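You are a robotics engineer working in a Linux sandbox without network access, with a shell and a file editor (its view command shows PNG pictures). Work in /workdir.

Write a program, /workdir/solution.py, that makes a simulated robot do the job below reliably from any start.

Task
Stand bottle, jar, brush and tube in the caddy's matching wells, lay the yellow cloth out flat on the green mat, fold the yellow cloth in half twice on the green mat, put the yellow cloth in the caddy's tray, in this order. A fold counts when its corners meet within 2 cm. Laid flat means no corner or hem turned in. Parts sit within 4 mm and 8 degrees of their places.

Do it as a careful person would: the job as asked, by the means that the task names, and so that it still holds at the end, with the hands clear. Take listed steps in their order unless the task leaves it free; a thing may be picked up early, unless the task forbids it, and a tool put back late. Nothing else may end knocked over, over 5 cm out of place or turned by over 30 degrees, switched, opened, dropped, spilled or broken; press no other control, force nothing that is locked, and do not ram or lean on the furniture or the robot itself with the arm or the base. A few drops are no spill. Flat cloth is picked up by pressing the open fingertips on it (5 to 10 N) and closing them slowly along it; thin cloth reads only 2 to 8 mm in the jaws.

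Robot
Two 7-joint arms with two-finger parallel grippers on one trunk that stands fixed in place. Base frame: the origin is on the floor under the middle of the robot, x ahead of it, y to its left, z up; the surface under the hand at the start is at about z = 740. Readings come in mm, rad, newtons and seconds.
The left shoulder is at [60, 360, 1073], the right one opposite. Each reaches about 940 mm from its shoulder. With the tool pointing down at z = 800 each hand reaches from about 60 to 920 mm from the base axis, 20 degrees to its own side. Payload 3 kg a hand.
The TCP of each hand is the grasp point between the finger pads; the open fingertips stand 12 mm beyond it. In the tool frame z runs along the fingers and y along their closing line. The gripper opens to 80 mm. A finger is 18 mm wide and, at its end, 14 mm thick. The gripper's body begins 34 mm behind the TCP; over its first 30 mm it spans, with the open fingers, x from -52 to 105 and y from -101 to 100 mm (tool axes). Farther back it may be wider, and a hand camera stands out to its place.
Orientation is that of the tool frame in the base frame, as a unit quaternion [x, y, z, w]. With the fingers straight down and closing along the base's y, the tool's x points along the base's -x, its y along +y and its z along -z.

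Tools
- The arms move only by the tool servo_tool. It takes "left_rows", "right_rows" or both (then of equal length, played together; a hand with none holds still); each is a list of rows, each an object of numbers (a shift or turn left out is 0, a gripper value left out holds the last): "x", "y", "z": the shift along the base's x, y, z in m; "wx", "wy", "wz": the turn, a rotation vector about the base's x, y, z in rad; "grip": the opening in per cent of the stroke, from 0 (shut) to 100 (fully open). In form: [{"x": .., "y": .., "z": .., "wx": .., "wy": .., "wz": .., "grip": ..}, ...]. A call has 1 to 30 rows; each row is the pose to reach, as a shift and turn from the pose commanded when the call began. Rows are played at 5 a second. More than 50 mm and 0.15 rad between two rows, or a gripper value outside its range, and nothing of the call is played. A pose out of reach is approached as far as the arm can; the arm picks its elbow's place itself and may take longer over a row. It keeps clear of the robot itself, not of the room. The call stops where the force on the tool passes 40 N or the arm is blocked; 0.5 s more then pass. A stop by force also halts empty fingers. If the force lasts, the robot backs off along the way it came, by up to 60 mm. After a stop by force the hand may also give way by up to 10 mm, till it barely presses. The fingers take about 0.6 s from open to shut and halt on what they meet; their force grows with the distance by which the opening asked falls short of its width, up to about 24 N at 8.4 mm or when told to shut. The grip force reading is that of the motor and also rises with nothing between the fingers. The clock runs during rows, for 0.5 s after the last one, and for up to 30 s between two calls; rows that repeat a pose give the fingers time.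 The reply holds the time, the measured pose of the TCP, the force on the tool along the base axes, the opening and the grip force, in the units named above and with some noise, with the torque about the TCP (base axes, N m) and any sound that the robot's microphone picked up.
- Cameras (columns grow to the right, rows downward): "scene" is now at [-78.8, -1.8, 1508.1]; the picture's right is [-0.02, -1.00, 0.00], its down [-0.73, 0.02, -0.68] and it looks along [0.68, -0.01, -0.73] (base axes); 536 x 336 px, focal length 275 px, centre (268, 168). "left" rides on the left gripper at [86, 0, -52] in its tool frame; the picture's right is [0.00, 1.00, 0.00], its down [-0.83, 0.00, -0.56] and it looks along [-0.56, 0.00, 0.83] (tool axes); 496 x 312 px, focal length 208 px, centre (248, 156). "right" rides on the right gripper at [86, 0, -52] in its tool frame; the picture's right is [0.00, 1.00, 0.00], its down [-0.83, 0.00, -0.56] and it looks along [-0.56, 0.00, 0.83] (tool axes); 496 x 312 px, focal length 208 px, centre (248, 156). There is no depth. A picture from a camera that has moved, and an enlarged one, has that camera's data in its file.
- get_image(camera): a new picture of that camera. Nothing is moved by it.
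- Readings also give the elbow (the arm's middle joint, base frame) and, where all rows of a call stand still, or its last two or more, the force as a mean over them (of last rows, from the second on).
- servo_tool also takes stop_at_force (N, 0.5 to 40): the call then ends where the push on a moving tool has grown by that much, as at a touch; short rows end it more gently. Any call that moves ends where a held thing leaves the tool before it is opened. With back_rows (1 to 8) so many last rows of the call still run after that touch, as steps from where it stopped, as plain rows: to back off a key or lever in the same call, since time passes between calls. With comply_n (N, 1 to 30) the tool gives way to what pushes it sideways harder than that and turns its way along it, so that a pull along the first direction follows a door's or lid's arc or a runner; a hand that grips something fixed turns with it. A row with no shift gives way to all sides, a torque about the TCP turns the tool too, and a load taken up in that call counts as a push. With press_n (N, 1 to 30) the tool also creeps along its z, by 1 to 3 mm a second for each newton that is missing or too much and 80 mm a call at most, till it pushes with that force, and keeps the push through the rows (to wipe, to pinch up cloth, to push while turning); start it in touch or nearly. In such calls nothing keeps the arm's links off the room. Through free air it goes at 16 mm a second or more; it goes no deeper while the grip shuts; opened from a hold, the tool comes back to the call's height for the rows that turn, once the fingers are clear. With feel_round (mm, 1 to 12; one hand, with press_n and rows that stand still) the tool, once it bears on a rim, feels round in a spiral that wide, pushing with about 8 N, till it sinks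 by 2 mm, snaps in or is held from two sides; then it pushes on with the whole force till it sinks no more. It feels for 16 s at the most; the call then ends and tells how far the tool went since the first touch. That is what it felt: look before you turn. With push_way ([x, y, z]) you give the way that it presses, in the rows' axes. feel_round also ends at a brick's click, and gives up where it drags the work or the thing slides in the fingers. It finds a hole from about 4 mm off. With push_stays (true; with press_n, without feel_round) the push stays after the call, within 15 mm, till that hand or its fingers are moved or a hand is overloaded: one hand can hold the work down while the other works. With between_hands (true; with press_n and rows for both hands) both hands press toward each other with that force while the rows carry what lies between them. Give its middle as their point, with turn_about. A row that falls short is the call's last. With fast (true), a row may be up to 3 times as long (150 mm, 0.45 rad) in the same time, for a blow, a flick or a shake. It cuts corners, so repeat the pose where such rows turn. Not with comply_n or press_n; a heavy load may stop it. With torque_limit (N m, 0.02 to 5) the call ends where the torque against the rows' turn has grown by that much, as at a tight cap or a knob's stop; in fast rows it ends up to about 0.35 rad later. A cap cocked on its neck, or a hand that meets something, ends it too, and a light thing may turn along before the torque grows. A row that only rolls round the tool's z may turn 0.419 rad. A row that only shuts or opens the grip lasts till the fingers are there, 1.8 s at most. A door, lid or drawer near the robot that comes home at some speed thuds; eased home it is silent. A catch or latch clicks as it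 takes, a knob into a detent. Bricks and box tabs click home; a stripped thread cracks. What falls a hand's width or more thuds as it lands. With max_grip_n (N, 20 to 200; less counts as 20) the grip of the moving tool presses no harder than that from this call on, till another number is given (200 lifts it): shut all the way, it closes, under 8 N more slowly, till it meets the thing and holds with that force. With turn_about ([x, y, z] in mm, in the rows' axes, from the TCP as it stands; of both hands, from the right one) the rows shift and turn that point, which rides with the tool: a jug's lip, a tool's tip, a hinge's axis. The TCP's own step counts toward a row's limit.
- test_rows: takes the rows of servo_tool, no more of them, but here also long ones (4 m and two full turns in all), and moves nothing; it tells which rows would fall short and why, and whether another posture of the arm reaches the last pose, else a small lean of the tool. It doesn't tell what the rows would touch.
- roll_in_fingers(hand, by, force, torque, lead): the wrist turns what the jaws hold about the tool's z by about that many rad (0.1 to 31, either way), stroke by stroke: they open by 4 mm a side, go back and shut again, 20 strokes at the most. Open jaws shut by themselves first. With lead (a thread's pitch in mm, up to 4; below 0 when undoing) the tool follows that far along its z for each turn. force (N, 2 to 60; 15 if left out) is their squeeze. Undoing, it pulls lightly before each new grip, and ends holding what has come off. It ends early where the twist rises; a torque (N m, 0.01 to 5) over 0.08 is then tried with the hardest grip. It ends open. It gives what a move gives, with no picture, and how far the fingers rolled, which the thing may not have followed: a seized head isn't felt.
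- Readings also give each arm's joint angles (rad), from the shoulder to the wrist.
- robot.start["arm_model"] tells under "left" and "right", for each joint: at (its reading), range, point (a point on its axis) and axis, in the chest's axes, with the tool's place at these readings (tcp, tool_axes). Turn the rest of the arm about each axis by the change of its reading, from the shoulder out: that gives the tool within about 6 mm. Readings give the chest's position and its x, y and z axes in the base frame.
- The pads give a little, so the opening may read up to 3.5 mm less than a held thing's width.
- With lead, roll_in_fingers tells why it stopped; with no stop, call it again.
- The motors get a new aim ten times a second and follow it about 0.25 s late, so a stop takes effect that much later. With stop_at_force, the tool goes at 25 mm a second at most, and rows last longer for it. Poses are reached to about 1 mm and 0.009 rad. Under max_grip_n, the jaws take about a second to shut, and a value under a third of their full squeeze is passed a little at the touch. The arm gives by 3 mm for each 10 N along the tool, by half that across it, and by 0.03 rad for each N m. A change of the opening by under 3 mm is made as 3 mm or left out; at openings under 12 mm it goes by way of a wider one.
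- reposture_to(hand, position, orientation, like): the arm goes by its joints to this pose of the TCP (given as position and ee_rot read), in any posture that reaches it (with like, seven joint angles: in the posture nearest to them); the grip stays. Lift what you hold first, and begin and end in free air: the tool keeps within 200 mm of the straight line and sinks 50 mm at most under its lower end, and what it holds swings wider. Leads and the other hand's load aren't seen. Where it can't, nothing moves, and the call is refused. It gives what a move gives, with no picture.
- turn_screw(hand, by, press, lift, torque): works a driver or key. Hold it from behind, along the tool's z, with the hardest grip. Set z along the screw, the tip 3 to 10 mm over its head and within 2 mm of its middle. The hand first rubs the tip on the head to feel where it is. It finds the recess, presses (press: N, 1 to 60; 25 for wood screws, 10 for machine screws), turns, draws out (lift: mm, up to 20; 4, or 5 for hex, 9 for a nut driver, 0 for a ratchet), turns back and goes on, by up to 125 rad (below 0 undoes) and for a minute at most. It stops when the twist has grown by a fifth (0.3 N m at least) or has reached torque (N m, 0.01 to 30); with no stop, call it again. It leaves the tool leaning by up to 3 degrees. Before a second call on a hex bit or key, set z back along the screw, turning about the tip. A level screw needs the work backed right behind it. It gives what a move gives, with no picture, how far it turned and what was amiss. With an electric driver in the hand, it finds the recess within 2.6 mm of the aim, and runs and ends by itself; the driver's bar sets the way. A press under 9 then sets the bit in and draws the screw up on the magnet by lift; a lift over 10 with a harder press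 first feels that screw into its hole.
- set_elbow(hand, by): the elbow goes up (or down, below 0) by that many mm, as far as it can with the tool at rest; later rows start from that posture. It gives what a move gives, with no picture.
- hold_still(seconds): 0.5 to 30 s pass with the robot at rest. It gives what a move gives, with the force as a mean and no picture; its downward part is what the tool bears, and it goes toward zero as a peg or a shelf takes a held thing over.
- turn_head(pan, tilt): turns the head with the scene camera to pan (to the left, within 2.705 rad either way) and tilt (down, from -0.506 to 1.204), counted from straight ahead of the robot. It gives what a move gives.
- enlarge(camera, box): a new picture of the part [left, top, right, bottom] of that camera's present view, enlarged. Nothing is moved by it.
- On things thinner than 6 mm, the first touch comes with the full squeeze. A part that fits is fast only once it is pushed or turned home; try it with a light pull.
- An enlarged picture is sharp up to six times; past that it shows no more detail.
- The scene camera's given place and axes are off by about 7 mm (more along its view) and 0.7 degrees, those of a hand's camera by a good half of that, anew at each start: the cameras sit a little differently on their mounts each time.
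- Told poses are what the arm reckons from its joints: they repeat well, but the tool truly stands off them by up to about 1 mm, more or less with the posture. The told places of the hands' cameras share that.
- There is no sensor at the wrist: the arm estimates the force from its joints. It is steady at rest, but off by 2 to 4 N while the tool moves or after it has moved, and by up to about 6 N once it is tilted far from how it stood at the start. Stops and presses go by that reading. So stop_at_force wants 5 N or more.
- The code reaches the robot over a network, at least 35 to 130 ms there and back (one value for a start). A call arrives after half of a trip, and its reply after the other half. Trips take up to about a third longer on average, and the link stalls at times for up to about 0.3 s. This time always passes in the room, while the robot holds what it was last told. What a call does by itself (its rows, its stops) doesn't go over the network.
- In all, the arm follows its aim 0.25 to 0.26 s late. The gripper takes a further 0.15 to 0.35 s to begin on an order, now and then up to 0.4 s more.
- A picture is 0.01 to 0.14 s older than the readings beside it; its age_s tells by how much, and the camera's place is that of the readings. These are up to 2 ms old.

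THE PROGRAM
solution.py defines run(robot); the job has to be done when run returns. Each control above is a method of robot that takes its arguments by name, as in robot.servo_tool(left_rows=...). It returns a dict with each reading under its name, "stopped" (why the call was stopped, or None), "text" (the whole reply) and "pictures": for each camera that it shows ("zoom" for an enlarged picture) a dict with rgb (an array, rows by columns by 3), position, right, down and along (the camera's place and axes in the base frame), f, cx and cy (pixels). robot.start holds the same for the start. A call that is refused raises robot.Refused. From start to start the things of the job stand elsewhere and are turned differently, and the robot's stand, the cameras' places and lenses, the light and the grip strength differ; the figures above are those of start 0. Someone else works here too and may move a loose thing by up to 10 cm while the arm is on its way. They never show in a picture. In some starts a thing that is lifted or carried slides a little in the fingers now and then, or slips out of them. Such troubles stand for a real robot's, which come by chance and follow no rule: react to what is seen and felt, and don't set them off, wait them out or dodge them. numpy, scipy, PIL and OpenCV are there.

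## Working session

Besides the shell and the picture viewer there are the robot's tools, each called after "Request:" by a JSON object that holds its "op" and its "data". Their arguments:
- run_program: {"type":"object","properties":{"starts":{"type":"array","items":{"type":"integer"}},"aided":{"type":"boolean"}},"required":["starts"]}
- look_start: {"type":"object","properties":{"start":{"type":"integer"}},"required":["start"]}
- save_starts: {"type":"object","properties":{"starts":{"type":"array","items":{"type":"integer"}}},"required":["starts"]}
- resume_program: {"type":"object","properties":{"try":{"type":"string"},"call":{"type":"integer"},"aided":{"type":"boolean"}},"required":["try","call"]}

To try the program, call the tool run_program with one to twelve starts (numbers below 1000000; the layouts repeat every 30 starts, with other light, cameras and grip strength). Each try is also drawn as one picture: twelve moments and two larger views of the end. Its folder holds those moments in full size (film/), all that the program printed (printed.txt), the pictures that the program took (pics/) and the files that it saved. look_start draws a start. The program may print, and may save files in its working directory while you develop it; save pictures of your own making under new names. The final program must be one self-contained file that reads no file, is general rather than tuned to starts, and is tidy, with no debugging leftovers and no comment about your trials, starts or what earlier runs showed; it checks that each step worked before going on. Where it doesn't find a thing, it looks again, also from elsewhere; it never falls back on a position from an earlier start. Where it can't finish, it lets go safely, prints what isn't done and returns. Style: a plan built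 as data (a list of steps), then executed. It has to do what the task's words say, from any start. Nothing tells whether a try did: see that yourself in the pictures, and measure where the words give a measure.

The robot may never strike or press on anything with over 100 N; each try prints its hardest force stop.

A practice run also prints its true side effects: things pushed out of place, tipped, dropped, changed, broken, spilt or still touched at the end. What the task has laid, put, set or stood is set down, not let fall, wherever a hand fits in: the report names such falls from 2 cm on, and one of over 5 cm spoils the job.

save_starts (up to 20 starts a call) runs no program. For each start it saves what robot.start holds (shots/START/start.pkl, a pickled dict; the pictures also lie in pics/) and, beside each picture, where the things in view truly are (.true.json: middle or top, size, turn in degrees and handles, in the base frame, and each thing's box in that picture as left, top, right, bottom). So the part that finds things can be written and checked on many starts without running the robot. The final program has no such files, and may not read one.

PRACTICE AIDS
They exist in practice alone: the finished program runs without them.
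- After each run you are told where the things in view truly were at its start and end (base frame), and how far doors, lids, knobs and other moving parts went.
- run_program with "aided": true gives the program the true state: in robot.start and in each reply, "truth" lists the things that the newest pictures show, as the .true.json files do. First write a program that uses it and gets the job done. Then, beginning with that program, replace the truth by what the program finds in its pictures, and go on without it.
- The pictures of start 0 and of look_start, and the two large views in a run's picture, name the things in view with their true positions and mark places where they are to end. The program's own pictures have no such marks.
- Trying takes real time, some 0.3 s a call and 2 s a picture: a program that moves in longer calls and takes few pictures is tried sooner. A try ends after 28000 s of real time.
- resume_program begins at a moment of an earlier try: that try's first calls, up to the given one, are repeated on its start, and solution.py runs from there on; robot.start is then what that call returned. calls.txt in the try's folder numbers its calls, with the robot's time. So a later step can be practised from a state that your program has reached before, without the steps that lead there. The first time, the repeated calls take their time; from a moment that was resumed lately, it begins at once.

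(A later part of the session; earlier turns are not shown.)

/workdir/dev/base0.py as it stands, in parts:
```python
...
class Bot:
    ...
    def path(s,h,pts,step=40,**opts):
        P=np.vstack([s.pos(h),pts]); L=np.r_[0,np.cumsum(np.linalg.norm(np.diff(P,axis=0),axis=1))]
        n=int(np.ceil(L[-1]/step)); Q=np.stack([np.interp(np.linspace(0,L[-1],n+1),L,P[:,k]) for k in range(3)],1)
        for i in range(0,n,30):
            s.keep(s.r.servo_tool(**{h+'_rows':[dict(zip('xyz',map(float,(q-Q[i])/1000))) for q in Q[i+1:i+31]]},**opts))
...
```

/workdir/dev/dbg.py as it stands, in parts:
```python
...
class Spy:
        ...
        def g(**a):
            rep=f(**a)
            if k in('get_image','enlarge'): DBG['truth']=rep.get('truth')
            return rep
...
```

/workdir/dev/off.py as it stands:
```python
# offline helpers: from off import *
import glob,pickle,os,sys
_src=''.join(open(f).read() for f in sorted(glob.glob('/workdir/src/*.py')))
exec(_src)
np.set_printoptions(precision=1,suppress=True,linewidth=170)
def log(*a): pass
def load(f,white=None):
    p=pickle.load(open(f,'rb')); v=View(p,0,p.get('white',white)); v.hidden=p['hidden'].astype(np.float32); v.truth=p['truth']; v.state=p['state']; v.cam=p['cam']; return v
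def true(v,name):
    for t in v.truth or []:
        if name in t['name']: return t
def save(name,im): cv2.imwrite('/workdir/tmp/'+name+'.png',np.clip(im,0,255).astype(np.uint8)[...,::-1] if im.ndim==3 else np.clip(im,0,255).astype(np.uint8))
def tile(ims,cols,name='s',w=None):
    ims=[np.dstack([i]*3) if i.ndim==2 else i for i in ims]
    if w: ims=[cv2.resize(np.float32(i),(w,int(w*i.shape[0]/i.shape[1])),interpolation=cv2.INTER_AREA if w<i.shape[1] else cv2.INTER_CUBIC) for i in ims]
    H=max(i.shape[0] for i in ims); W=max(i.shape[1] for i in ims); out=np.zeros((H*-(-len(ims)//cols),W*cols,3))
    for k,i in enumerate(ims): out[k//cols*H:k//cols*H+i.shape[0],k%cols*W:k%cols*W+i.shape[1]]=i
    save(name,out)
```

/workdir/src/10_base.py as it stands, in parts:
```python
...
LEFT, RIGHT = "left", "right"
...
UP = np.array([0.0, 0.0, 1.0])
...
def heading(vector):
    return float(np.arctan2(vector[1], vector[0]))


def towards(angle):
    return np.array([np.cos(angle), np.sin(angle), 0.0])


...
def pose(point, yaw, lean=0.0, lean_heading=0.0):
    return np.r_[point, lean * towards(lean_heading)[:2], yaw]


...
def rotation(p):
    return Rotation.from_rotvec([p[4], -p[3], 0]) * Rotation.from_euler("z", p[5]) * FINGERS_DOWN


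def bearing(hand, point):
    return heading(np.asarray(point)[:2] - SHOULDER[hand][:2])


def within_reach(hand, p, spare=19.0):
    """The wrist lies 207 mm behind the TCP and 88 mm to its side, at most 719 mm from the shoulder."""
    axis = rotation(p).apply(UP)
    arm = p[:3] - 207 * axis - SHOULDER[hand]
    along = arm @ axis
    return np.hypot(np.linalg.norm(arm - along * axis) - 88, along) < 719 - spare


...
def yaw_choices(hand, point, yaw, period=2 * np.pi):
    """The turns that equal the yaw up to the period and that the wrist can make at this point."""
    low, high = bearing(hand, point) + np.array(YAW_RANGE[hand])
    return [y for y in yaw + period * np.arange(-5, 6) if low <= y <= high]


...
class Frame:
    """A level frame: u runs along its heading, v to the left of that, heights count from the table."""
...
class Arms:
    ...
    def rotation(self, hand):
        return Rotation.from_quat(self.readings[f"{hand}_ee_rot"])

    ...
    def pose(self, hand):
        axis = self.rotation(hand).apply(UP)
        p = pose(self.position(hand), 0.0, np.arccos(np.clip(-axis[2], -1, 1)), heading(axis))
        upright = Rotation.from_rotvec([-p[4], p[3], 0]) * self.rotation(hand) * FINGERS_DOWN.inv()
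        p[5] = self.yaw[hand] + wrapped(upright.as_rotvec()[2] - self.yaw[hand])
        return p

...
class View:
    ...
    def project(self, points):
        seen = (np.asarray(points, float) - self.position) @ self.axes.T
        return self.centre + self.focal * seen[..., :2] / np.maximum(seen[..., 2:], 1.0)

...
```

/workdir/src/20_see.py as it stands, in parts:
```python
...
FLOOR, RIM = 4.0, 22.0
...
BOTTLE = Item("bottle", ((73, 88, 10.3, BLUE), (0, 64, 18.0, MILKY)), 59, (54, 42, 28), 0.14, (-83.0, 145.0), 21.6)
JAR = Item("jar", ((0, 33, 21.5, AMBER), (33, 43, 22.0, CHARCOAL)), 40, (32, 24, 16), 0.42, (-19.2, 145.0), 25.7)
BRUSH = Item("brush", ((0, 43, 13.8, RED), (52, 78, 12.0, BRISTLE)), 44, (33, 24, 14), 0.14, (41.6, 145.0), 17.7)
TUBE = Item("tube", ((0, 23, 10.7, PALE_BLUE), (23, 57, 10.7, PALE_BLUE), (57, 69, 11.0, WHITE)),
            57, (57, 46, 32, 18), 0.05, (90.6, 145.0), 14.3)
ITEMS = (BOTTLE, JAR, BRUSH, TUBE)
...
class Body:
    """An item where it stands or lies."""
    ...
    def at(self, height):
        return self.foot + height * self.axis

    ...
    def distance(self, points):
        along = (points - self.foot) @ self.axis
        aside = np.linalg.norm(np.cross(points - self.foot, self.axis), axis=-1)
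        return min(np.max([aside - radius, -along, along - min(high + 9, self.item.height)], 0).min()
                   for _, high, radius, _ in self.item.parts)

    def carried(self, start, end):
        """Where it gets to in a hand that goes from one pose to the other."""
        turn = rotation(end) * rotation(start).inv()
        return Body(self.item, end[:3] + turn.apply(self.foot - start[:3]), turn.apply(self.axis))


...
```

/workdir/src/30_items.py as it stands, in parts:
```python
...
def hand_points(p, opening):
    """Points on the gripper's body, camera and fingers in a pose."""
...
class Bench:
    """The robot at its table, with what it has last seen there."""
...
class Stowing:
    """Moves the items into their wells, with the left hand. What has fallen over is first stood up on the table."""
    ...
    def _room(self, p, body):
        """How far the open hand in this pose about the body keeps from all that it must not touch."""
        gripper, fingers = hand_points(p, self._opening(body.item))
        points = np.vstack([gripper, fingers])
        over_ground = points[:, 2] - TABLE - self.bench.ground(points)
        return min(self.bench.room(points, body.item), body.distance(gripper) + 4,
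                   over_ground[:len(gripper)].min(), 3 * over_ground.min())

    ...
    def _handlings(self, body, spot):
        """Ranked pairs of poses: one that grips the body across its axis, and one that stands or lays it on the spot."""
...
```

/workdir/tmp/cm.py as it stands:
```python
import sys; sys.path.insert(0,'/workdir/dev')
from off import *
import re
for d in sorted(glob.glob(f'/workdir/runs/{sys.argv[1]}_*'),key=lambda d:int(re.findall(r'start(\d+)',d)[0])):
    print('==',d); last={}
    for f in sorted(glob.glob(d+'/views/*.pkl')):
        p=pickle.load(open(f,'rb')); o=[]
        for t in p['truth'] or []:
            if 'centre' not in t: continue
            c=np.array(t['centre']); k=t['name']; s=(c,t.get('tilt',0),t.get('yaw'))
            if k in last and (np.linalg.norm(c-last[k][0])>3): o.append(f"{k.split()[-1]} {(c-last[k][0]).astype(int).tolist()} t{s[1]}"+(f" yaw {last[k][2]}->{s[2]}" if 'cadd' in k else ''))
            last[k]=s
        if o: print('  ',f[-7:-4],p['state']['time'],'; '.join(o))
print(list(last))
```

Request:
{"op": "run_program", "data": {"starts": [0,1,3,4,5,7,8,9,13,17,20,24], "aided": true}}

```text
start 0: the program ran to its end; ended at 348 s after 149 calls; force stops 0; side effects: none; picture: runs/028_start0/film.png
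truly, at the start (base frame, mm): alcohol bottle middle [477.0, 152.0, 788.0], turned -45.0 degrees; flux jar middle [481.0, 7.0, 765.0], turned -45.0 degrees; dusting brush middle [407.0, 74.0, 783.0], turned -45.0 degrees; swab tube middle [548.0, 81.0, 778.0], turned -45.0 degrees; yellow cloth middle [819.0, -204.0, 758.0], its own corners [[892.0, -138.0, 741.0], [866.0, -225.0, 741.0], [788.0, -258.0, 744.0], [729.0, -131.0, 741.0]], 21% lying open; caddy's tray top [481.0, 78.0, 744.0], turned -45.0 degrees; cleaning caddy middle [506.0, 103.0, 751.0], turned -45.0 degrees
truly, at the end (base frame, mm): alcohol bottle middle [524.0, 240.0, 788.0], turned -45.0 degrees; flux jar middle [533.0, 141.0, 765.0], turned -46.0 degrees; dusting brush middle [407.0, 74.0, 783.0], turned -45.0 degrees; swab tube middle [548.0, 81.0, 778.0], turned -45.0 degrees; yellow cloth middle [819.0, -204.0, 758.0], its own corners [[892.0, -138.0, 741.0], [866.0, -225.0, 741.0], [788.0, -258.0, 744.0], [729.0, -131.0, 741.0]], 21% lying open; green mat top [827.0, -191.0, 740.0], turned -45.0 degrees; caddy's tray top [481.0, 78.0, 744.0], turned -45.0 degrees; cleaning caddy middle [506.0, 103.0, 751.0], turned -45.0 degrees
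Not done: stand the jar in its well; stand the brush in its well; stand the tube in its well; leave all items in their wells

start 1: the program ran to its end; ended at 934 s after 463 calls; force stops 0; side effects: none; picture: runs/028_start1/film.png
truly, at the start (base frame, mm): alcohol bottle middle [477.0, 223.0, 788.0], turned -45.0 degrees; flux jar middle [481.0, 78.0, 765.0], turned -45.0 degrees; dusting brush middle [407.0, 145.0, 783.0], turned -45.0 degrees; swab tube middle [548.0, 152.0, 778.0], turned -45.0 degrees; yellow cloth middle [819.0, -133.0, 758.0], its own corners [[892.0, -68.0, 741.0], [866.0, -154.0, 741.0], [788.0, -187.0, 744.0], [729.0, -60.0, 741.0]], 21% lying open; green mat top [827.0, -120.0, 740.0], turned -45.0 degrees; caddy's tray top [481.0, 148.0, 744.0], turned -45.0 degrees; cleaning caddy middle [506.0, 173.0, 751.0], turned -45.0 degrees
truly, at the end (base frame, mm): alcohol bottle middle [523.0, 309.0, 788.0], turned -45.0 degrees; flux jar middle [569.0, 264.0, 765.0], turned -45.0 degrees; dusting brush middle [540.0, 167.0, 758.0], turned 86.0 degrees; swab tube middle [546.0, 142.0, 778.0], turned -56.0 degrees; yellow cloth middle [819.0, -133.0, 758.0], its own corners [[892.0, -68.0, 741.0], [866.0, -154.0, 741.0], [788.0, -187.0, 744.0], [729.0, -60.0, 741.0]], 21% lying open; green mat top [827.0, -120.0, 740.0], turned -45.0 degrees; caddy's tray top [481.0, 148.0, 744.0], turned -45.0 degrees; cleaning caddy middle [506.0, 173.0, 751.0], turned -45.0 degrees
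Not done: stand the brush in its well; stand the tube in its well; leave all items in their wells

start 3: the program ran to its end; ended at 267 s after 144 calls; force stops 0; side effects: none; picture: runs/028_start3/film.png
truly, at the start (base frame, mm): alcohol bottle middle [442.0, 187.0, 788.0], turned -45.0 degrees; flux jar middle [445.0, 42.0, 765.0], turned -45.0 degrees; dusting brush middle [371.0, 110.0, 783.0], turned -45.0 degrees; swab tube middle [513.0, 117.0, 778.0], turned -45.0 degrees; yellow cloth middle [784.0, -168.0, 758.0], its own corners [[857.0, -103.0, 741.0], [831.0, -190.0, 741.0], [752.0, -223.0, 744.0], [694.0, -95.0, 741.0]], 21% lying open; green mat top [792.0, -156.0, 740.0], turned -45.0 degrees; caddy's tray top [445.0, 113.0, 744.0], turned -45.0 degrees; cleaning caddy middle [470.0, 138.0, 751.0], turned -45.0 degrees
truly, at the end (base frame, mm): alcohol bottle middle [489.0, 274.0, 788.0], turned -45.0 degrees; flux jar middle [534.0, 229.0, 765.0], turned -45.0 degrees; dusting brush middle [576.0, 187.0, 783.0], turned -45.0 degrees; swab tube middle [613.0, 151.0, 778.0], turned -45.0 degrees; yellow cloth middle [784.0, -168.0, 758.0], its own corners [[857.0, -103.0, 741.0], [831.0, -190.0, 741.0], [752.0, -223.0, 744.0], [694.0, -95.0, 741.0]], 21% lying open; green mat top [792.0, -156.0, 740.0], turned -45.0 degrees; caddy's tray top [445.0, 113.0, 744.0], turned -45.0 degrees; cleaning caddy middle [470.0, 138.0, 751.0], turned -45.0 degrees
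All is done.

start 4: the program ran to its end; ended at 637 s after 341 calls; force stops 0; side effects: none; picture: runs/028_start4/film.png
truly, at the start (base frame, mm): alcohol bottle middle [477.0, 152.0, 788.0], turned -45.0 degrees; flux jar middle [481.0, 7.0, 765.0], turned -45.0 degrees; dusting brush middle [407.0, 74.0, 783.0], turned -45.0 degrees; swab tube middle [548.0, 81.0, 778.0], turned -45.0 degrees; yellow cloth middle [819.0, -204.0, 758.0], its own corners [[892.0, -138.0, 741.0], [866.0, -225.0, 741.0], [788.0, -258.0, 744.0], [729.0, -131.0, 741.0]], 21% lying open; green mat top [827.0, -191.0, 740.0], turned -45.0 degrees; caddy's tray top [481.0, 78.0, 744.0], turned -45.0 degrees; cleaning caddy middle [506.0, 103.0, 751.0], turned -45.0 degrees
truly, at the end (base frame, mm): alcohol bottle middle [541.0, 256.0, 788.0], turned -36.0 degrees; flux jar middle [592.0, 218.0, 765.0], turned -36.0 degrees; dusting brush middle [642.0, 182.0, 783.0], turned -36.0 degrees; swab tube middle [681.0, 153.0, 778.0], turned -46.0 degrees; yellow cloth middle [819.0, -204.0, 758.0], its own corners [[892.0, -138.0, 741.0], [866.0, -225.0, 741.0], [788.0, -258.0, 744.0], [729.0, -131.0, 741.0]], 21% lying open; green mat top [827.0, -191.0, 740.0], turned -45.0 degrees; caddy's tray top [524.0, 89.0, 744.0], turned -36.0 degrees; cleaning caddy middle [544.0, 117.0, 751.0], turned -36.0 degrees
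Not done: stand the tube in its well; leave all items in their wells

start 5: the program ran to its end; ended at 344 s after 148 calls; force stops 0; side effects: none; picture: runs/028_start5/film.png
truly, at the start (base frame, mm): alcohol bottle middle [477.0, 152.0, 788.0], turned -45.0 degrees; flux jar middle [481.0, 7.0, 765.0], turned -45.0 degrees; dusting brush middle [407.0, 74.0, 783.0], turned -45.0 degrees; swab tube middle [548.0, 81.0, 778.0], turned -45.0 degrees; yellow cloth middle [819.0, -204.0, 758.0], its own corners [[892.0, -138.0, 741.0], [866.0, -225.0, 741.0], [788.0, -258.0, 744.0], [729.0, -131.0, 741.0]], 21% lying open; green mat top [827.0, -191.0, 740.0], turned -45.0 degrees; caddy's tray top [481.0, 78.0, 744.0], turned -45.0 degrees; cleaning caddy middle [506.0, 103.0, 751.0], turned -45.0 degrees
truly, at the end (base frame, mm): alcohol bottle middle [524.0, 241.0, 788.0], turned -45.0 degrees; flux jar middle [502.0, 67.0, 765.0], turned -44.0 degrees; dusting brush middle [406.0, 74.0, 783.0], turned -45.0 degrees; swab tube middle [548.0, 82.0, 778.0], turned -45.0 degrees; yellow cloth middle [819.0, -204.0, 758.0], its own corners [[892.0, -138.0, 741.0], [866.0, -225.0, 741.0], [788.0, -258.0, 744.0], [729.0, -131.0, 741.0]], 21% lying open; green mat top [827.0, -191.0, 740.0], turned -45.0 degrees; caddy's tray top [481.0, 78.0, 744.0], turned -45.0 degrees; cleaning caddy middle [505.0, 103.0, 751.0], turned -45.0 degrees
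Not done: stand the jar in its well; stand the brush in its well; stand the tube in its well; leave all items in their wells

start 7: the program ran to its end; ended at 489 s after 263 calls; force stops 0; side effects: none; picture: runs/028_start7/film.png
truly, at the start (base frame, mm): alcohol bottle middle [477.0, 223.0, 788.0], turned -45.0 degrees; flux jar middle [481.0, 78.0, 765.0], turned -45.0 degrees; dusting brush middle [407.0, 145.0, 783.0], turned -45.0 degrees; swab tube middle [548.0, 152.0, 778.0], turned -45.0 degrees; yellow cloth middle [819.0, -133.0, 758.0], its own corners [[892.0, -68.0, 741.0], [866.0, -154.0, 741.0], [788.0, -187.0, 744.0], [729.0, -60.0, 741.0]], 21% lying open; green mat top [827.0, -120.0, 740.0], turned -45.0 degrees; caddy's tray top [481.0, 148.0, 744.0], turned -45.0 degrees; cleaning caddy middle [506.0, 173.0, 751.0], turned -45.0 degrees
truly, at the end (base frame, mm): alcohol bottle middle [523.0, 311.0, 788.0], turned -45.0 degrees; flux jar middle [568.0, 264.0, 765.0], turned -45.0 degrees; dusting brush middle [612.0, 222.0, 783.0], turned -27.0 degrees; swab tube middle [695.0, 343.0, 774.0], turned -142.0 degrees; yellow cloth middle [819.0, -133.0, 758.0], its own corners [[892.0, -68.0, 741.0], [866.0, -154.0, 741.0], [788.0, -187.0, 744.0], [729.0, -60.0, 741.0]], 21% lying open; green mat top [827.0, -120.0, 740.0], turned -45.0 degrees; caddy's tray top [480.0, 149.0, 744.0], turned -45.0 degrees; cleaning caddy middle [505.0, 174.0, 751.0], turned -45.0 degrees
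Not done: stand the tube in its well; leave all items in their wells

start 8: the program ran to its end; ended at 639 s after 314 calls; force stops 0; side effects: none; picture: runs/028_start8/film.png
truly, at the start (base frame, mm): alcohol bottle middle [442.0, 258.0, 788.0], turned -45.0 degrees; flux jar middle [445.0, 113.0, 765.0], turned -45.0 degrees; dusting brush middle [371.0, 180.0, 783.0], turned -45.0 degrees; swab tube middle [513.0, 187.0, 778.0], turned -45.0 degrees; yellow cloth middle [784.0, -98.0, 758.0], its own corners [[857.0, -32.0, 741.0], [831.0, -119.0, 741.0], [752.0, -152.0, 744.0], [694.0, -24.0, 741.0]], 21% lying open; green mat top [792.0, -85.0, 740.0], turned -45.0 degrees; caddy's tray top [445.0, 184.0, 744.0], turned -45.0 degrees; cleaning caddy middle [470.0, 209.0, 751.0], turned -45.0 degrees
truly, at the end (base frame, mm): alcohol bottle middle [488.0, 345.0, 788.0], turned 40.0 degrees; flux jar middle [533.0, 300.0, 765.0], turned -148.0 degrees; dusting brush middle [576.0, 258.0, 783.0], turned -45.0 degrees; swab tube middle [612.0, 222.0, 778.0], turned -44.0 degrees; yellow cloth middle [784.0, -98.0, 758.0], its own corners [[857.0, -32.0, 741.0], [831.0, -119.0, 741.0], [752.0, -152.0, 744.0], [694.0, -24.0, 741.0]], 21% lying open; green mat top [792.0, -85.0, 740.0], turned -45.0 degrees; caddy's tray top [445.0, 184.0, 744.0], turned -45.0 degrees; cleaning caddy middle [470.0, 209.0, 751.0], turned -45.0 degrees
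All is done.

start 9: the program ran to its end; ended at 352 s after 149 calls; force stops 0; side effects: none; picture: runs/028_start9/film.png
truly, at the start (base frame, mm): alcohol bottle middle [477.0, 152.0, 788.0], turned -45.0 degrees; flux jar middle [481.0, 7.0, 765.0], turned -45.0 degrees; dusting brush middle [407.0, 74.0, 783.0], turned -45.0 degrees; swab tube middle [548.0, 81.0, 778.0], turned -45.0 degrees; yellow cloth middle [819.0, -204.0, 758.0], its own corners [[892.0, -138.0, 741.0], [866.0, -225.0, 741.0], [788.0, -258.0, 744.0], [729.0, -131.0, 741.0]], 21% lying open; green mat top [827.0, -191.0, 740.0], turned -45.0 degrees; caddy's tray top [481.0, 78.0, 744.0], turned -45.0 degrees; cleaning caddy middle [506.0, 103.0, 751.0], turned -45.0 degrees
truly, at the end (base frame, mm): alcohol bottle middle [524.0, 239.0, 788.0], turned -45.0 degrees; flux jar middle [528.0, 133.0, 765.0], turned -45.0 degrees; dusting brush middle [407.0, 74.0, 783.0], turned -45.0 degrees; swab tube middle [548.0, 81.0, 778.0], turned -44.0 degrees; yellow cloth middle [819.0, -204.0, 758.0], its own corners [[892.0, -138.0, 741.0], [866.0, -225.0, 741.0], [788.0, -258.0, 744.0], [729.0, -131.0, 741.0]], 21% lying open; green mat top [827.0, -191.0, 740.0], turned -45.0 degrees; caddy's tray top [481.0, 78.0, 744.0], turned -45.0 degrees; cleaning caddy middle [506.0, 103.0, 751.0], turned -45.0 degrees
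Not done: stand the jar in its well; stand the brush in its well; stand the tube in its well; leave all items in their wells

start 13: the program ran to its end; ended at 239 s after 128 calls; force stops 0; side effects: none; picture: runs/028_start13/film.png
truly, at the start (base frame, mm): alcohol bottle middle [442.0, 187.0, 788.0], turned -45.0 degrees; flux jar middle [445.0, 42.0, 765.0], turned -45.0 degrees; dusting brush middle [371.0, 110.0, 783.0], turned -45.0 degrees; swab tube middle [513.0, 117.0, 778.0], turned -45.0 degrees; yellow cloth middle [784.0, -168.0, 758.0], its own corners [[857.0, -103.0, 741.0], [831.0, -190.0, 741.0], [752.0, -223.0, 744.0], [694.0, -95.0, 741.0]], 21% lying open; green mat top [792.0, -156.0, 740.0], turned -45.0 degrees; caddy's tray top [445.0, 113.0, 744.0], turned -45.0 degrees; cleaning caddy middle [470.0, 138.0, 751.0], turned -45.0 degrees
truly, at the end (base frame, mm): alcohol bottle middle [490.0, 276.0, 788.0], turned -45.0 degrees; flux jar middle [533.0, 230.0, 765.0], turned -45.0 degrees; dusting brush middle [578.0, 187.0, 783.0], turned -45.0 degrees; swab tube middle [613.0, 152.0, 778.0], turned -45.0 degrees; yellow cloth middle [784.0, -168.0, 758.0], its own corners [[857.0, -103.0, 741.0], [831.0, -190.0, 741.0], [752.0, -223.0, 744.0], [694.0, -95.0, 741.0]], 21% lying open; green mat top [792.0, -156.0, 740.0], turned -45.0 degrees; caddy's tray top [445.0, 113.0, 744.0], turned -45.0 degrees; cleaning caddy middle [470.0, 138.0, 751.0], turned -45.0 degrees
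All is done.

start 17: the program ran to its end; ended at 935 s after 436 calls; force stops 0; side effects: none; picture: runs/028_start17/film.png
truly, at the start (base frame, mm): alcohol bottle middle [407.0, 223.0, 788.0], turned -45.0 degrees; flux jar middle [410.0, 78.0, 765.0], turned -45.0 degrees; dusting brush middle [336.0, 145.0, 783.0], turned -45.0 degrees; swab tube middle [477.0, 152.0, 778.0], turned -45.0 degrees; yellow cloth middle [749.0, -133.0, 758.0], its own corners [[822.0, -68.0, 741.0], [795.0, -154.0, 741.0], [717.0, -187.0, 744.0], [659.0, -60.0, 741.0]], 21% lying open; green mat top [757.0, -120.0, 740.0], turned -45.0 degrees; caddy's tray top [410.0, 148.0, 744.0], turned -45.0 degrees; cleaning caddy middle [435.0, 173.0, 751.0], turned -45.0 degrees
truly, at the end (base frame, mm): alcohol bottle middle [452.0, 311.0, 788.0], turned -44.0 degrees; flux jar middle [498.0, 265.0, 765.0], turned -180.0 degrees; dusting brush middle [609.0, 355.0, 754.0], turned 113.0 degrees; swab tube middle [476.0, 147.0, 778.0], turned -49.0 degrees; yellow cloth middle [749.0, -133.0, 758.0], its own corners [[822.0, -68.0, 741.0], [795.0, -154.0, 741.0], [717.0, -187.0, 744.0], [659.0, -60.0, 741.0]], 21% lying open; green mat top [757.0, -120.0, 740.0], turned -45.0 degrees; caddy's tray top [410.0, 149.0, 744.0], turned -45.0 degrees; cleaning caddy middle [434.0, 173.0, 751.0], turned -45.0 degrees
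Not done: stand the brush in its well; stand the tube in its well; leave all items in their wells

start 20: the program ran to its end; ended at 651 s after 318 calls; force stops 0; side effects: none; picture: runs/028_start20/film.png
truly, at the start (base frame, mm): alcohol bottle middle [477.0, 152.0, 788.0], turned -45.0 degrees; flux jar middle [481.0, 7.0, 765.0], turned -45.0 degrees; dusting brush middle [407.0, 74.0, 783.0], turned -45.0 degrees; swab tube middle [548.0, 81.0, 778.0], turned -45.0 degrees; yellow cloth middle [819.0, -204.0, 758.0], its own corners [[892.0, -138.0, 741.0], [866.0, -225.0, 741.0], [788.0, -258.0, 744.0], [729.0, -131.0, 741.0]], 21% lying open; green mat top [827.0, -191.0, 740.0], turned -45.0 degrees; caddy's tray top [481.0, 78.0, 744.0], turned -45.0 degrees; cleaning caddy middle [506.0, 103.0, 751.0], turned -45.0 degrees
truly, at the end (base frame, mm): alcohol bottle middle [523.0, 240.0, 788.0], turned -45.0 degrees; flux jar middle [568.0, 193.0, 765.0], turned -118.0 degrees; dusting brush middle [611.0, 151.0, 783.0], turned -45.0 degrees; swab tube middle [647.0, 115.0, 778.0], turned -46.0 degrees; yellow cloth middle [819.0, -204.0, 758.0], its own corners [[892.0, -138.0, 741.0], [866.0, -225.0, 741.0], [788.0, -258.0, 744.0], [729.0, -131.0, 741.0]], 21% lying open; green mat top [827.0, -191.0, 740.0], turned -45.0 degrees; caddy's tray top [480.0, 78.0, 744.0], turned -45.0 degrees; cleaning caddy middle [505.0, 103.0, 751.0], turned -45.0 degrees
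All is done.

start 24: the program ran to its end; ended at 207 s after 112 calls; force stops 0; side effects: none; picture: runs/028_start24/film.png
truly, at the start (base frame, mm): alcohol bottle middle [407.0, 223.0, 788.0], turned -45.0 degrees; flux jar middle [410.0, 78.0, 765.0], turned -45.0 degrees; dusting brush middle [336.0, 145.0, 783.0], turned -45.0 degrees; swab tube middle [477.0, 152.0, 778.0], turned -45.0 degrees; yellow cloth middle [749.0, -133.0, 758.0], its own corners [[822.0, -68.0, 741.0], [795.0, -154.0, 741.0], [717.0, -187.0, 744.0], [659.0, -60.0, 741.0]], 21% lying open; green mat top [757.0, -120.0, 740.0], turned -45.0 degrees; caddy's tray top [410.0, 148.0, 744.0], turned -45.0 degrees; cleaning caddy middle [435.0, 173.0, 751.0], turned -45.0 degrees
truly, at the end (base frame, mm): alcohol bottle middle [455.0, 310.0, 788.0], turned -46.0 degrees; flux jar middle [498.0, 264.0, 765.0], turned -45.0 degrees; dusting brush middle [542.0, 222.0, 783.0], turned -46.0 degrees; swab tube middle [576.0, 187.0, 778.0], turned -45.0 degrees; yellow cloth middle [749.0, -133.0, 758.0], its own corners [[822.0, -68.0, 741.0], [795.0, -154.0, 741.0], [717.0, -187.0, 744.0], [659.0, -60.0, 741.0]], 21% lying open; green mat top [757.0, -120.0, 740.0], turned -45.0 degrees; caddy's tray top [410.0, 148.0, 744.0], turned -45.0 degrees; cleaning caddy middle [435.0, 173.0, 751.0], turned -45.0 degrees
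All is done.
```

```bash
cd /workdir && python dev/si.py 028
```

```text
start0 bottle+0 DROP jar@59 <there is no room to grip jar> <there is no room to grip jar> <there is no room to grip jar> {'<there is no room to grip jar>': 11}
start1 bottle+0 jar-0 DROP brush@13 ?tube(e3 t0/0 s0.14) ?tube(e4 t0/0 s0.10) <there is no room to grip brush> ?tube(e2 t0/0 s0.14) <there is no room to grip brush> <there is no room to grip brush> {'?tube(e t/ s)': 24, '<there is no room to grip brush>': 11}
start3 DROP bottle@66 bottle+0 jar+0 brush+0 DROP tube@63 tube-0 DONE 238.3 
start4 bottle-0 jar+1 brush+0 DROP tube@43 tube+14 <tube met rim of its well> tube-1 ?tube(e4 t0/0 s0.10) ?tube(e3 t0/0 s0.11) ?tube(e1 t0/0 s0.14) <tube is no longer where it lay> <tube is no longer where it lay> <tube is no longer where it lay> {'?tube(e t/ s)': 25, '<tube is no longer where it lay>': 9}
start5 bottle+0 <stopped in row 9 (left hand): held thing left to> <there is no room to grip jar> <there is no room to grip jar> <there is no room to grip jar> {'<there is no room to grip jar>': 11}
start7 bottle+0 jar-0 brush+0 DROP tube@68 raise tube t113->90 raise tube t90->0 <tube is no longer where it stood> <tube is no longer where it stood> <tube is no longer where it stood> {'<tube is no longer where it stood>': 9}
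start8 DROP bottle@66 ?jar(e8 t23/0 s0.31) ROLL bottle ROLL bottle ROLL bottle raise bottle t90->90 raise bottle t90->4 bottle+0 DROP jar@5 raise jar t50->0 jar-0 brush+0 tube+1 DONE 620.2 {'ROLL bottle': 4}
start9 bottle+0 DROP jar@73 <there is no room to grip jar> <there is no room to grip jar> <there is no room to grip jar> {'<there is no room to grip jar>': 11}
start13 bottle-1 jar+0 brush+0 DROP tube@60 tube-0 DONE 214.9 
start17 bottle+0 DROP jar@43 raise jar t90->24 jar+1 DROP brush@44 raise brush t90->90 raise brush t90->90 raise brush t90->90 {'raise brush t->': 10}
start20 DROP bottle@66 bottle-0 DROP jar@45 ROLL jar raise jar t90->90 <hand met something on its way to jar> raise jar t90->90 <hand met something on its way to jar> raise jar t90->90 <hand met something on its way to jar> jar-0 brush+0 DROP tube@55 tube-0 DONE 629.4 {'raise jar t->': 7, '<hand met something on its way to jar>': 6}
start24 DROP bottle@13 jar+0 brush+2 tube+1 DONE 177.3 
{'bottle': (0.06, 0.68), 'jar': (0.32, 0.52), 'brush': (0.08, 0.55), 'tube': (0.43, 0.73)}
```

```bash
cd /workdir && for s in 17 20; do echo == $s; grep -E "ACT raise|TESTDROP|SETBACK.*(met|room)|found ($([ $s = 17 ] && echo brush || echo jar))" runs/028_start$s/log.txt | tail -n +$([ $s = 17 ] && echo 8 || echo 6) | head -12 | cut -c1-200; done; echo == 7; grep -E "stands tube" runs/028_start7/log.txt | head -3;  echo == 4; grep -E "fills tube|found tube|down tube| way" runs/028_start4/log.txt | tail -n +11 | head -12 | cut -c1-200; python tmp/cm.py 028 | grep -A12 "start4$" | cut -c1-200; for s in 1 4 7; do ls runs/028_start$s/views | tail -1; done
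```

```text
== 17
 found brush [334.7, 144.0, 785.0] 2 -143 0.64 up [334.3, 144.0, 745.6] 1.0 {'centre': [335.0, 145.0, 783.0], 'tilt': 0, 'yaw': -45.0}
TESTDROP brush 44
 found brush [444.0, 178.9, 757.7] 90 168 0.73 up [470.0, 176.8, 748.5] 0.25 {'centre': [444.0, 180.0, 758.0], 'tilt': 90, 'yaw': 79.0}
 found brush [443.8, 179.3, 756.7] 90 169 0.77 up [468.9, 172.5, 740.4] 0.22 {'centre': [444.0, 180.0, 758.0], 'tilt': 90, 'yaw': 79.0}
ACT raise brush 4.73 [445.8, 178.9, 762.5, 0.6, -0.1, -3.3] [615.0, 354.1, 759.6, 0.6, 0.2, -2.8] 90
 found brush [609.7, 353.6, 757.7] 84 -157 0.62 up [631.7, 361.9, 746.8] 0.18 {'centre': [613.0, 354.0, 754.0], 'tilt': 90, 'yaw': 113.0}
 found brush [609.4, 354.2, 756.7] 85 -157 0.64 up [630.6, 363.1, 747.2] 0.17 {'centre': [613.0, 354.0, 754.0], 'tilt': 90, 'yaw': 113.0}
 found brush [611.0, 353.8, 753.3] 93 -158 0.69 up [635.0, 364.8, 741.5] 0.17 {'centre': [613.0, 354.0, 754.0], 'tilt': 90, 'yaw': 113.0}
ACT raise brush 11.0 [616.6, 356.0, 757.7, 0.0, 0.0, -2.8] [615.1, 354.1, 757.8, -0.1, -0.0, -2.8] 90
 found brush [611.1, 353.2, 753.5] 85 -156 0.64 up [629.0, 361.1, 745.0] 0.17 {'centre': [610.0, 352.0, 754.0], 'tilt': 90, 'yaw': 113.0}
 found brush [607.3, 351.4, 756.1] 85 -158 0.64 up [627.9, 359.5, 748.1] 0.18 {'centre': [610.0, 352.0, 754.0], 'tilt': 90, 'yaw': 113.0}
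 found brush [609.9, 351.3, 752.6] 89 -157 0.71 up [632.6, 363.2, 741.2] 0.16 {'centre': [610.0, 352.0, 754.0], 'tilt': 90, 'yaw': 113.0}
== 20
 found jar [512.8, 123.6, 763.9] 92 -138 0.66 up [512.9, 123.3, 741.3] 0.42 {'centre': [513.0, 124.0, 766.0], 'tilt': 90, 'yaw': -48.0}
 found jar [512.9, 123.1, 764.6] 89 -139 0.72 up [512.2, 123.7, 741.9] 0.32 {'centre': [513.0, 124.0, 766.0], 'tilt': 90, 'yaw': -48.0}
 found jar [498.6, 141.3, 763.1] 92 -138 0.66 up [499.4, 142.0, 743.3] 0.37 {'centre': [499.0, 142.0, 766.0], 'tilt': 90, 'yaw': -48.0}
 found jar [498.5, 141.3, 763.6] 93 -138 0.63 up [499.3, 142.0, 743.6] 0.39 {'centre': [499.0, 142.0, 766.0], 'tilt': 90, 'yaw': -48.0}
 found jar [499.1, 141.0, 763.7] 90 -139 0.69 up [498.7, 140.9, 741.3] 0.31 {'centre': [499.0, 142.0, 766.0], 'tilt': 90, 'yaw': -48.0}
ACT raise jar 10.89 [503.3, 144.6, 763.7, -0.2, -0.1, 0.7] [682.9, 283.6, 761.9, -0.2, -0.1, 0.3] 90
SETBACK 194.1 stand the jar in its w : the hand met something on its way to the jar ['stand', '_raise', '_pick']
 found jar [498.7, 141.5, 763.7] 93 -138 0.61 up [499.7, 141.5, 742.8] 0.39 {'centre': [499.0, 142.0, 766.0], 'tilt': 90, 'yaw': -48.0}
 found jar [499.0, 141.2, 763.9] 90 -139 0.7 up [498.7, 140.9, 741.3] 0.31 {'centre': [499.0, 142.0, 766.0], 'tilt': 90, 'yaw': -48.0}
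ACT raise jar 11.13 [491.1, 134.3, 763.9, 0.2, 0.1, -2.4] [683.1, 283.3, 761.9, 0.2, 0.1, -2.9] 90
SETBACK 230.4 stand the jar in its w : the hand met something on its way to the jar ['stand', '_raise', '_pick']
 found jar [499.0, 141.4, 763.3] 92 -139 0.66 up [499.4, 141.6, 742.4] 0.38 {'centre': [499.0, 142.0, 766.0], 'tilt': 90, 'yaw': -48.0}
== 7
 stands tube [547.5, 152.2, 778.5] 0.37 {'centre': [547.0, 152.0, 778.0], 'tilt': 0, 'yaw': -45.0}
 stands tube [694.9, 342.6, 774.5] 0.07 {'centre': [695.0, 343.0, 774.0], 'tilt': 0, 'yaw': -142.0}
 stands tube [694.6, 342.8, 774.5] 0.06 {'centre': [695.0, 343.0, 774.0], 'tilt': 0, 'yaw': -142.0}
== 4
 found tube [549.2, 82.2, 778.3] 1 113 0.3 up [548.7, 82.4, 744.2] 0.98 {'centre': [548.0, 81.0, 778.0], 'tilt': 0, 'yaw': -45.0}
 way 10.0 [69.1, 96.1] [6.0, 7.4, 22.5, 30.0, 30.0, 30.0, 30.0, 30.0]
 fills tube 0.14 {'centre': [597.0, 94.0, 778.0], 'tilt': 0, 'yaw': -44.0}
 found tube [598.5, 95.3, 779.2] 1 -156 0.27 up [597.8, 95.1, 745.5] 0.99 {'centre': [597.0, 94.0, 778.0], 'tilt': 0, 'yaw': -44.0}
 way 10.0 [82.2, 117.7] [30.0, 30.0, 30.0, 30.0, 30.0, 30.0, 30.0, 30.0]
 down tube [0.7, -0.0, 14.5] [-0.7, 0.1, 0.3]
 way 10.0 [82.5, 118.0] [30.0, 30.0, 30.0, 30.0, 30.0, 30.0, 30.0, 30.0]
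 fills tube 0.08 {'centre': [597.0, 94.0, 778.0], 'tilt': 0, 'yaw': -45.0}
 found tube [597.8, 95.6, 778.2] 1 154 0.31 up [597.8, 95.7, 743.3] 0.99 {'centre': [597.0, 94.0, 778.0], 'tilt': 0, 'yaw': -45.0}
 way 10.0 [74.3, 94.6] [6.0, 6.0, 18.9, 30.0, 30.0, 30.0, 30.0, 30.0]
 down tube [0.3, -0.4, -0.8] [-0.9, 1.3, 0.8]
 fills tube 0.38 {'centre': [681.0, 153.0, 778.0], 'tilt': 0, 'yaw': -46.0}
== /workdir/runs/028_start4
   011 50.3 bottle [48, 89, 0] t0
   016 88.4 jar [88, 188, 0] t0
   021 128.8 brush [206, 77, 0] t0
   026 160.3 tube [49, 13, 0] t0
   031 199.4 bottle [17, 15, 0] t0; jar [24, 23, 0] t0; brush [30, 31, 0] t0; caddy [39, 14, 0] t0 yaw -45.0->-36.0
   036 230.8 tube [84, 59, 0] t0
== /workdir/runs/028_start5
   011 50.6 bottle [47, 89, 0] t0
   016 83.6 jar [21, 60, 0] t0
== /workdir/runs/028_start7
   011 50.6 bottle [46, 88, 0] t0
   016 89.3 jar [88, 185, 0] t0
161.pkl
128.pkl
091.pkl
```

```bash
cd /workdir && cat > tmp/crop.py <<'E'
# tmp/crop.py RUN item zoom start:n,n ...
import sys; sys.path.insert(0,'/workdir/dev')
from off import *
run,name,k=sys.argv[1],sys.argv[2],float(sys.argv[3]); ims=[]
for a in sys.argv[4:]:
    s,ns=a.split(':'); vs=[load(f'/workdir/runs/{run}_start{s}/views/%03d.pkl'%int(n)) for n in ns.split(',')]
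    t=next(true(v,name) for v in vs if true(v,name))
    for v,n in zip(vs,ns.split(',')):
        m=v.project(t['centre']); im=cv2.warpAffine(v.rgb,np.array([[k,0,150-k*m[0]],[0,k,130-k*m[1]]],float),(300,260),flags=cv2.INTER_CUBIC); cv2.putText(im,f'{s}#{n}',(4,16),0,.55,(255,0,255),2); ims.append(im)
tile(ims,min(len(ims),5))
E
python tmp/cm.py 028 | grep -A9 -E "start(1|7)$" | cut -c1-150 | grep -E "==|tube"; python tmp/crop.py 028 tube 3 1:21,22,23 4:36,37,38 7:38,39,40,42
```

```text
== /workdir/runs/028_start1
   021 135.5 brush [133, 22, -25] t90; tube [-2, -10, 0] t0
== /workdir/runs/028_start3
   031 193.6 tube [39, 13, 0] t0
== /workdir/runs/028_start7
   026 159.9 tube [61, -65, -15] t113
   032 210.7 tube [96, 272, -12] t90
   041 272.4 tube [-9, -16, 23] t0
== /workdir/runs/028_start8
```

View /workdir/tmp/s.png

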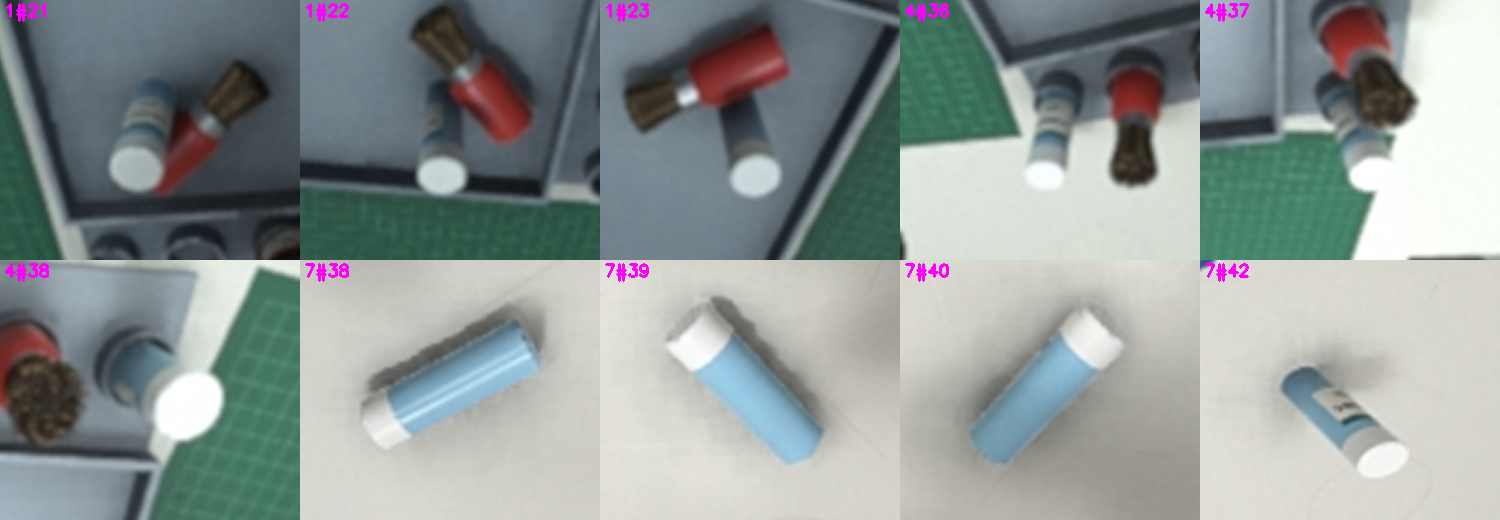

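```bash
cd /workdir && cat > dev/stub.py <<'E'
import sys; sys.path.insert(0,'/workdir/dev')
from off import *
class Rb: start={}
def bench_at(origin,angle=-np.pi/4,stowed=(),extra=()):
    b=Bench(Rb()); b.caddy=Frame(np.array([*origin,740.]),angle)
    START={BOTTLE:(-55,50),JAR:(50,-50),BRUSH:(-50,-55),TUBE:(45,50)}
    for it in ITEMS: b.bodies[it]=Body(it,b.caddy.at(*(it.well if it in stowed else START[it]),FLOOR),UP)
    for body in extra: b.bodies[body.item]=body
    return b,Stowing(b)
def lying(item,middle,deg,tilt=90):
    a=np.sin(np.radians(tilt))*towards(np.radians(deg))+np.cos(np.radians(tilt))*UP; return Body(item,np.array(middle,float)-item.height/2*a,a)
E
cat > tmp/h1.py <<'E'
import sys; sys.path.insert(0,'/workdir/dev')
from stub import *
body=lying(BRUSH,(611,354,753.3),-158,93); b,s=bench_at((410,148),stowed=ITEMS[:2],extra=[body]); spot=b.caddy.at(0,290)
for c in sorted(s._handlings(body,spot),key=lambda c:-c[0])[:40:3]: print(round(c[0],1),c[1],c[2],round(np.degrees(body.carried(c[1],c[2]).tilt)))
print(yaw_choices(LEFT,body.middle,heading(body.axis),np.pi))
yaw=heading(body.axis)+np.pi
for lean in (.2,.3,.4,.5):
  for h in (33,24):
    for short in (0,4,7):
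        st=pose(body.at(h),yaw,lean,yaw); st[:3]-=short*rotation(st).apply(UP); g,f=hand_points(st,42.6)
        ey=bearing(LEFT,spot)+1.45; el=lean-body.tilt+.14; e=pose(spot,ey,el,ey); e[2]-=body.carried(st,e).bottom; g2,f2=hand_points(e,42.6)
        print(lean,h,short,np.array([body.distance(g),g[:,2].min()-740,f[:,2].min()-740,s._room(st,body),s._room(e,body.carried(st,e)),g2[:,2].min()-740,el]),within_reach(LEFT,e))
E
python tmp/h1.py; grep -B3 -A3 "^19[0-4]" runs/028_start20/trace.txt | cut -c1-140 | head -12; python tmp/crop.py 028 jar 2 20:33,34,35,36,37
```

```text
11.0 [616.6 356.2 757.6   0.    0.   -2.8] [615.1 353.1 757.8  -0.   -0.   -2.8] 90
11.0 [616.6 356.2 757.6  -0.   -0.    0.4] [615.1 353.1 757.8  -0.   -0.    0.4] 90
10.8 [616.2 356.1 757.6   0.1   0.   -2.8] [615.1 353.1 757.8   0.    0.   -2.8] 90
10.8 [616.9 356.4 757.6  -0.1  -0.   -2.8] [615.1 353.1 757.8  -0.1  -0.1  -2.8] 90
10.8 [616.9 356.4 757.6  -0.1  -0.    0.4] [615.1 353.1 757.8  -0.1  -0.1   0.4] 90
10.8 [616.2 356.1 757.6   0.1   0.    0.4] [615.1 353.1 757.8   0.    0.    0.4] 90
10.6 [615.8 355.9 757.5   0.2   0.1  -2.8] [615.1 353.1 757.8   0.1   0.1  -2.8] 90
10.6 [615.8 355.9 757.5   0.2   0.1   0.4] [615.1 353.1 757.8   0.1   0.1   0.4] 90
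10.3 [625.6 359.9 758.   -0.2  -0.1  -2.8] [615.1 353.1 757.7  -0.2  -0.1  -2.8] 90
10.3 [634.9 363.7 758.5  -0.2  -0.1   0.4] [615.1 353.1 757.7  -0.2  -0.1   0.4] 90
10.2 [623.8 359.2 757.9   0.3   0.1  -2.8] [615.1 353.1 757.7   0.2   0.1  -2.8] 90
9.5 [616.6 356.2 760.6   0.    0.   -2.8] [615.1 353.1 760.8  -0.   -0.   -2.8] 90
9.5 [616.6 356.2 760.6  -0.   -0.    0.4] [615.1 353.1 760.8  -0.   -0.    0.4] 90
9.3 [615.9 356.  760.6   0.1   0.   -2.8] [615.1 353.1 760.8   0.    0.   -2.8] 90
[np.float64(-2.7576202181510405), np.float64(0.3839724354387526)]
0.2 33 0 [ 13.9  26.1   0.1   0.2 -16.9  -5.6  -1.3] True
0.2 33 4 [ 17.8  30.    4.    8.  -13.5  -4.5  -1.3] True
0.2 33 7 [ 20.8  32.9   6.9  10.9 -10.9  -3.6  -1.3] True
0.2 24 0 [ 13.9  26.5   0.5   1.6 -43.6 -14.5  -1.3] True
0.2 24 4 [ 16.6  30.5   4.5  11.3 -40.2 -13.4  -1.3] True
0.2 24 7 [ 18.9  33.4   7.4  11.4 -37.7 -12.6  -1.3] True
0.3 33 0 [11.3 15.1 -0.5 -1.5 -2.1 -0.7 -1.2] True
0.3 33 4 [15.1 18.9  3.3  2.   0.8  0.8 -1.2] True
0.3 33 7 [16.1 21.8  6.2  1.2  1.9  1.9 -1.2] True
0.3 24 0 [  8.1  15.5  -0.   -0.1 -28.8  -9.6  -1.2] True
0.3 24 4 [ 11.9  19.4   3.8  10.3 -24.3  -8.1  -1.2] True
0.3 24 7 [ 14.8  22.2   6.6   9.5 -20.9  -7.   -1.2] True
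0.4 33 0 [ 6.5  4.  -0.9 -2.8  4.6  4.6 -1.1] True
0.4 33 4 [10.2  7.7  2.7 -0.5  6.5  6.5 -1.1] True
0.4 33 7 [13.1 10.5  5.5  1.   7.9  7.9 -1.1] True
0.4 24 0 [  6.5   4.5  -0.5  -1.4 -13.   -4.3  -1.1] True
0.4 24 4 [ 8.5  8.2  3.2  5.  -7.4 -2.5 -1.1] True
0.4 24 7 [ 9.5 11.   6.   3.9 -3.2 -1.1 -1.1] True
0.5 33 0 [  4.8  -6.9  -1.2 -20.7   8.8  10.2  -1. ] True
0.5 33 4 [  7.1  -3.4   2.3 -10.1  11.1  12.4  -1. ] True
0.5 33 7 [ 8.4 -0.7  4.9 -4.8 12.4 14.  -1. ] True
0.5 24 0 [  1.5  -6.4  -0.8 -19.3   1.2   1.2  -1. ] True
0.5 24 4 [ 5.1 -2.9  2.7 -8.7  3.5  3.5 -1. ] True
0.5 24 7 [ 7.8 -0.3  5.4 -0.8  5.1  5.1 -1. ] True
184.5 11  l [478.5, 126.8, 910.0] F[-0.5, 0.3, -0.5] w80.0 g0.1 
187.3 3  l [503.4, 144.9, 870.2] F[-0.1, -0.5, -0.2] w80.0 g0.0 
188.5 3  l [503.2, 144.4, 855.3] F[-1.5, 0.4, 0.0] w58.9 g0.1 
192.8 19 {'stop_at_force': 8} l [504.8, 143.9, 777.3] F[-0.8, 1.0, 0.0] w58.9 g0.1 stopped in row 19 (left hand): the force on the tool chan
194.1 4  l [502.9, 144.4, 869.9] F[-1.2, -0.2, -0.7] w58.9 g0.0 
196.3 8  l [450.4, 399.7, 1049.8] F[0.4, -0.8, -1.2] w80.0 g0.0 
198.8 9  l [460.9, 75.6, 980.3] F[-1.6, -0.1, -0.1] w80.0 g0.1 
201.6 11  l [469.3, 152.4, 980.0] F[-0.1, -0.2, -0.6] w80.0 g0.0 
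```

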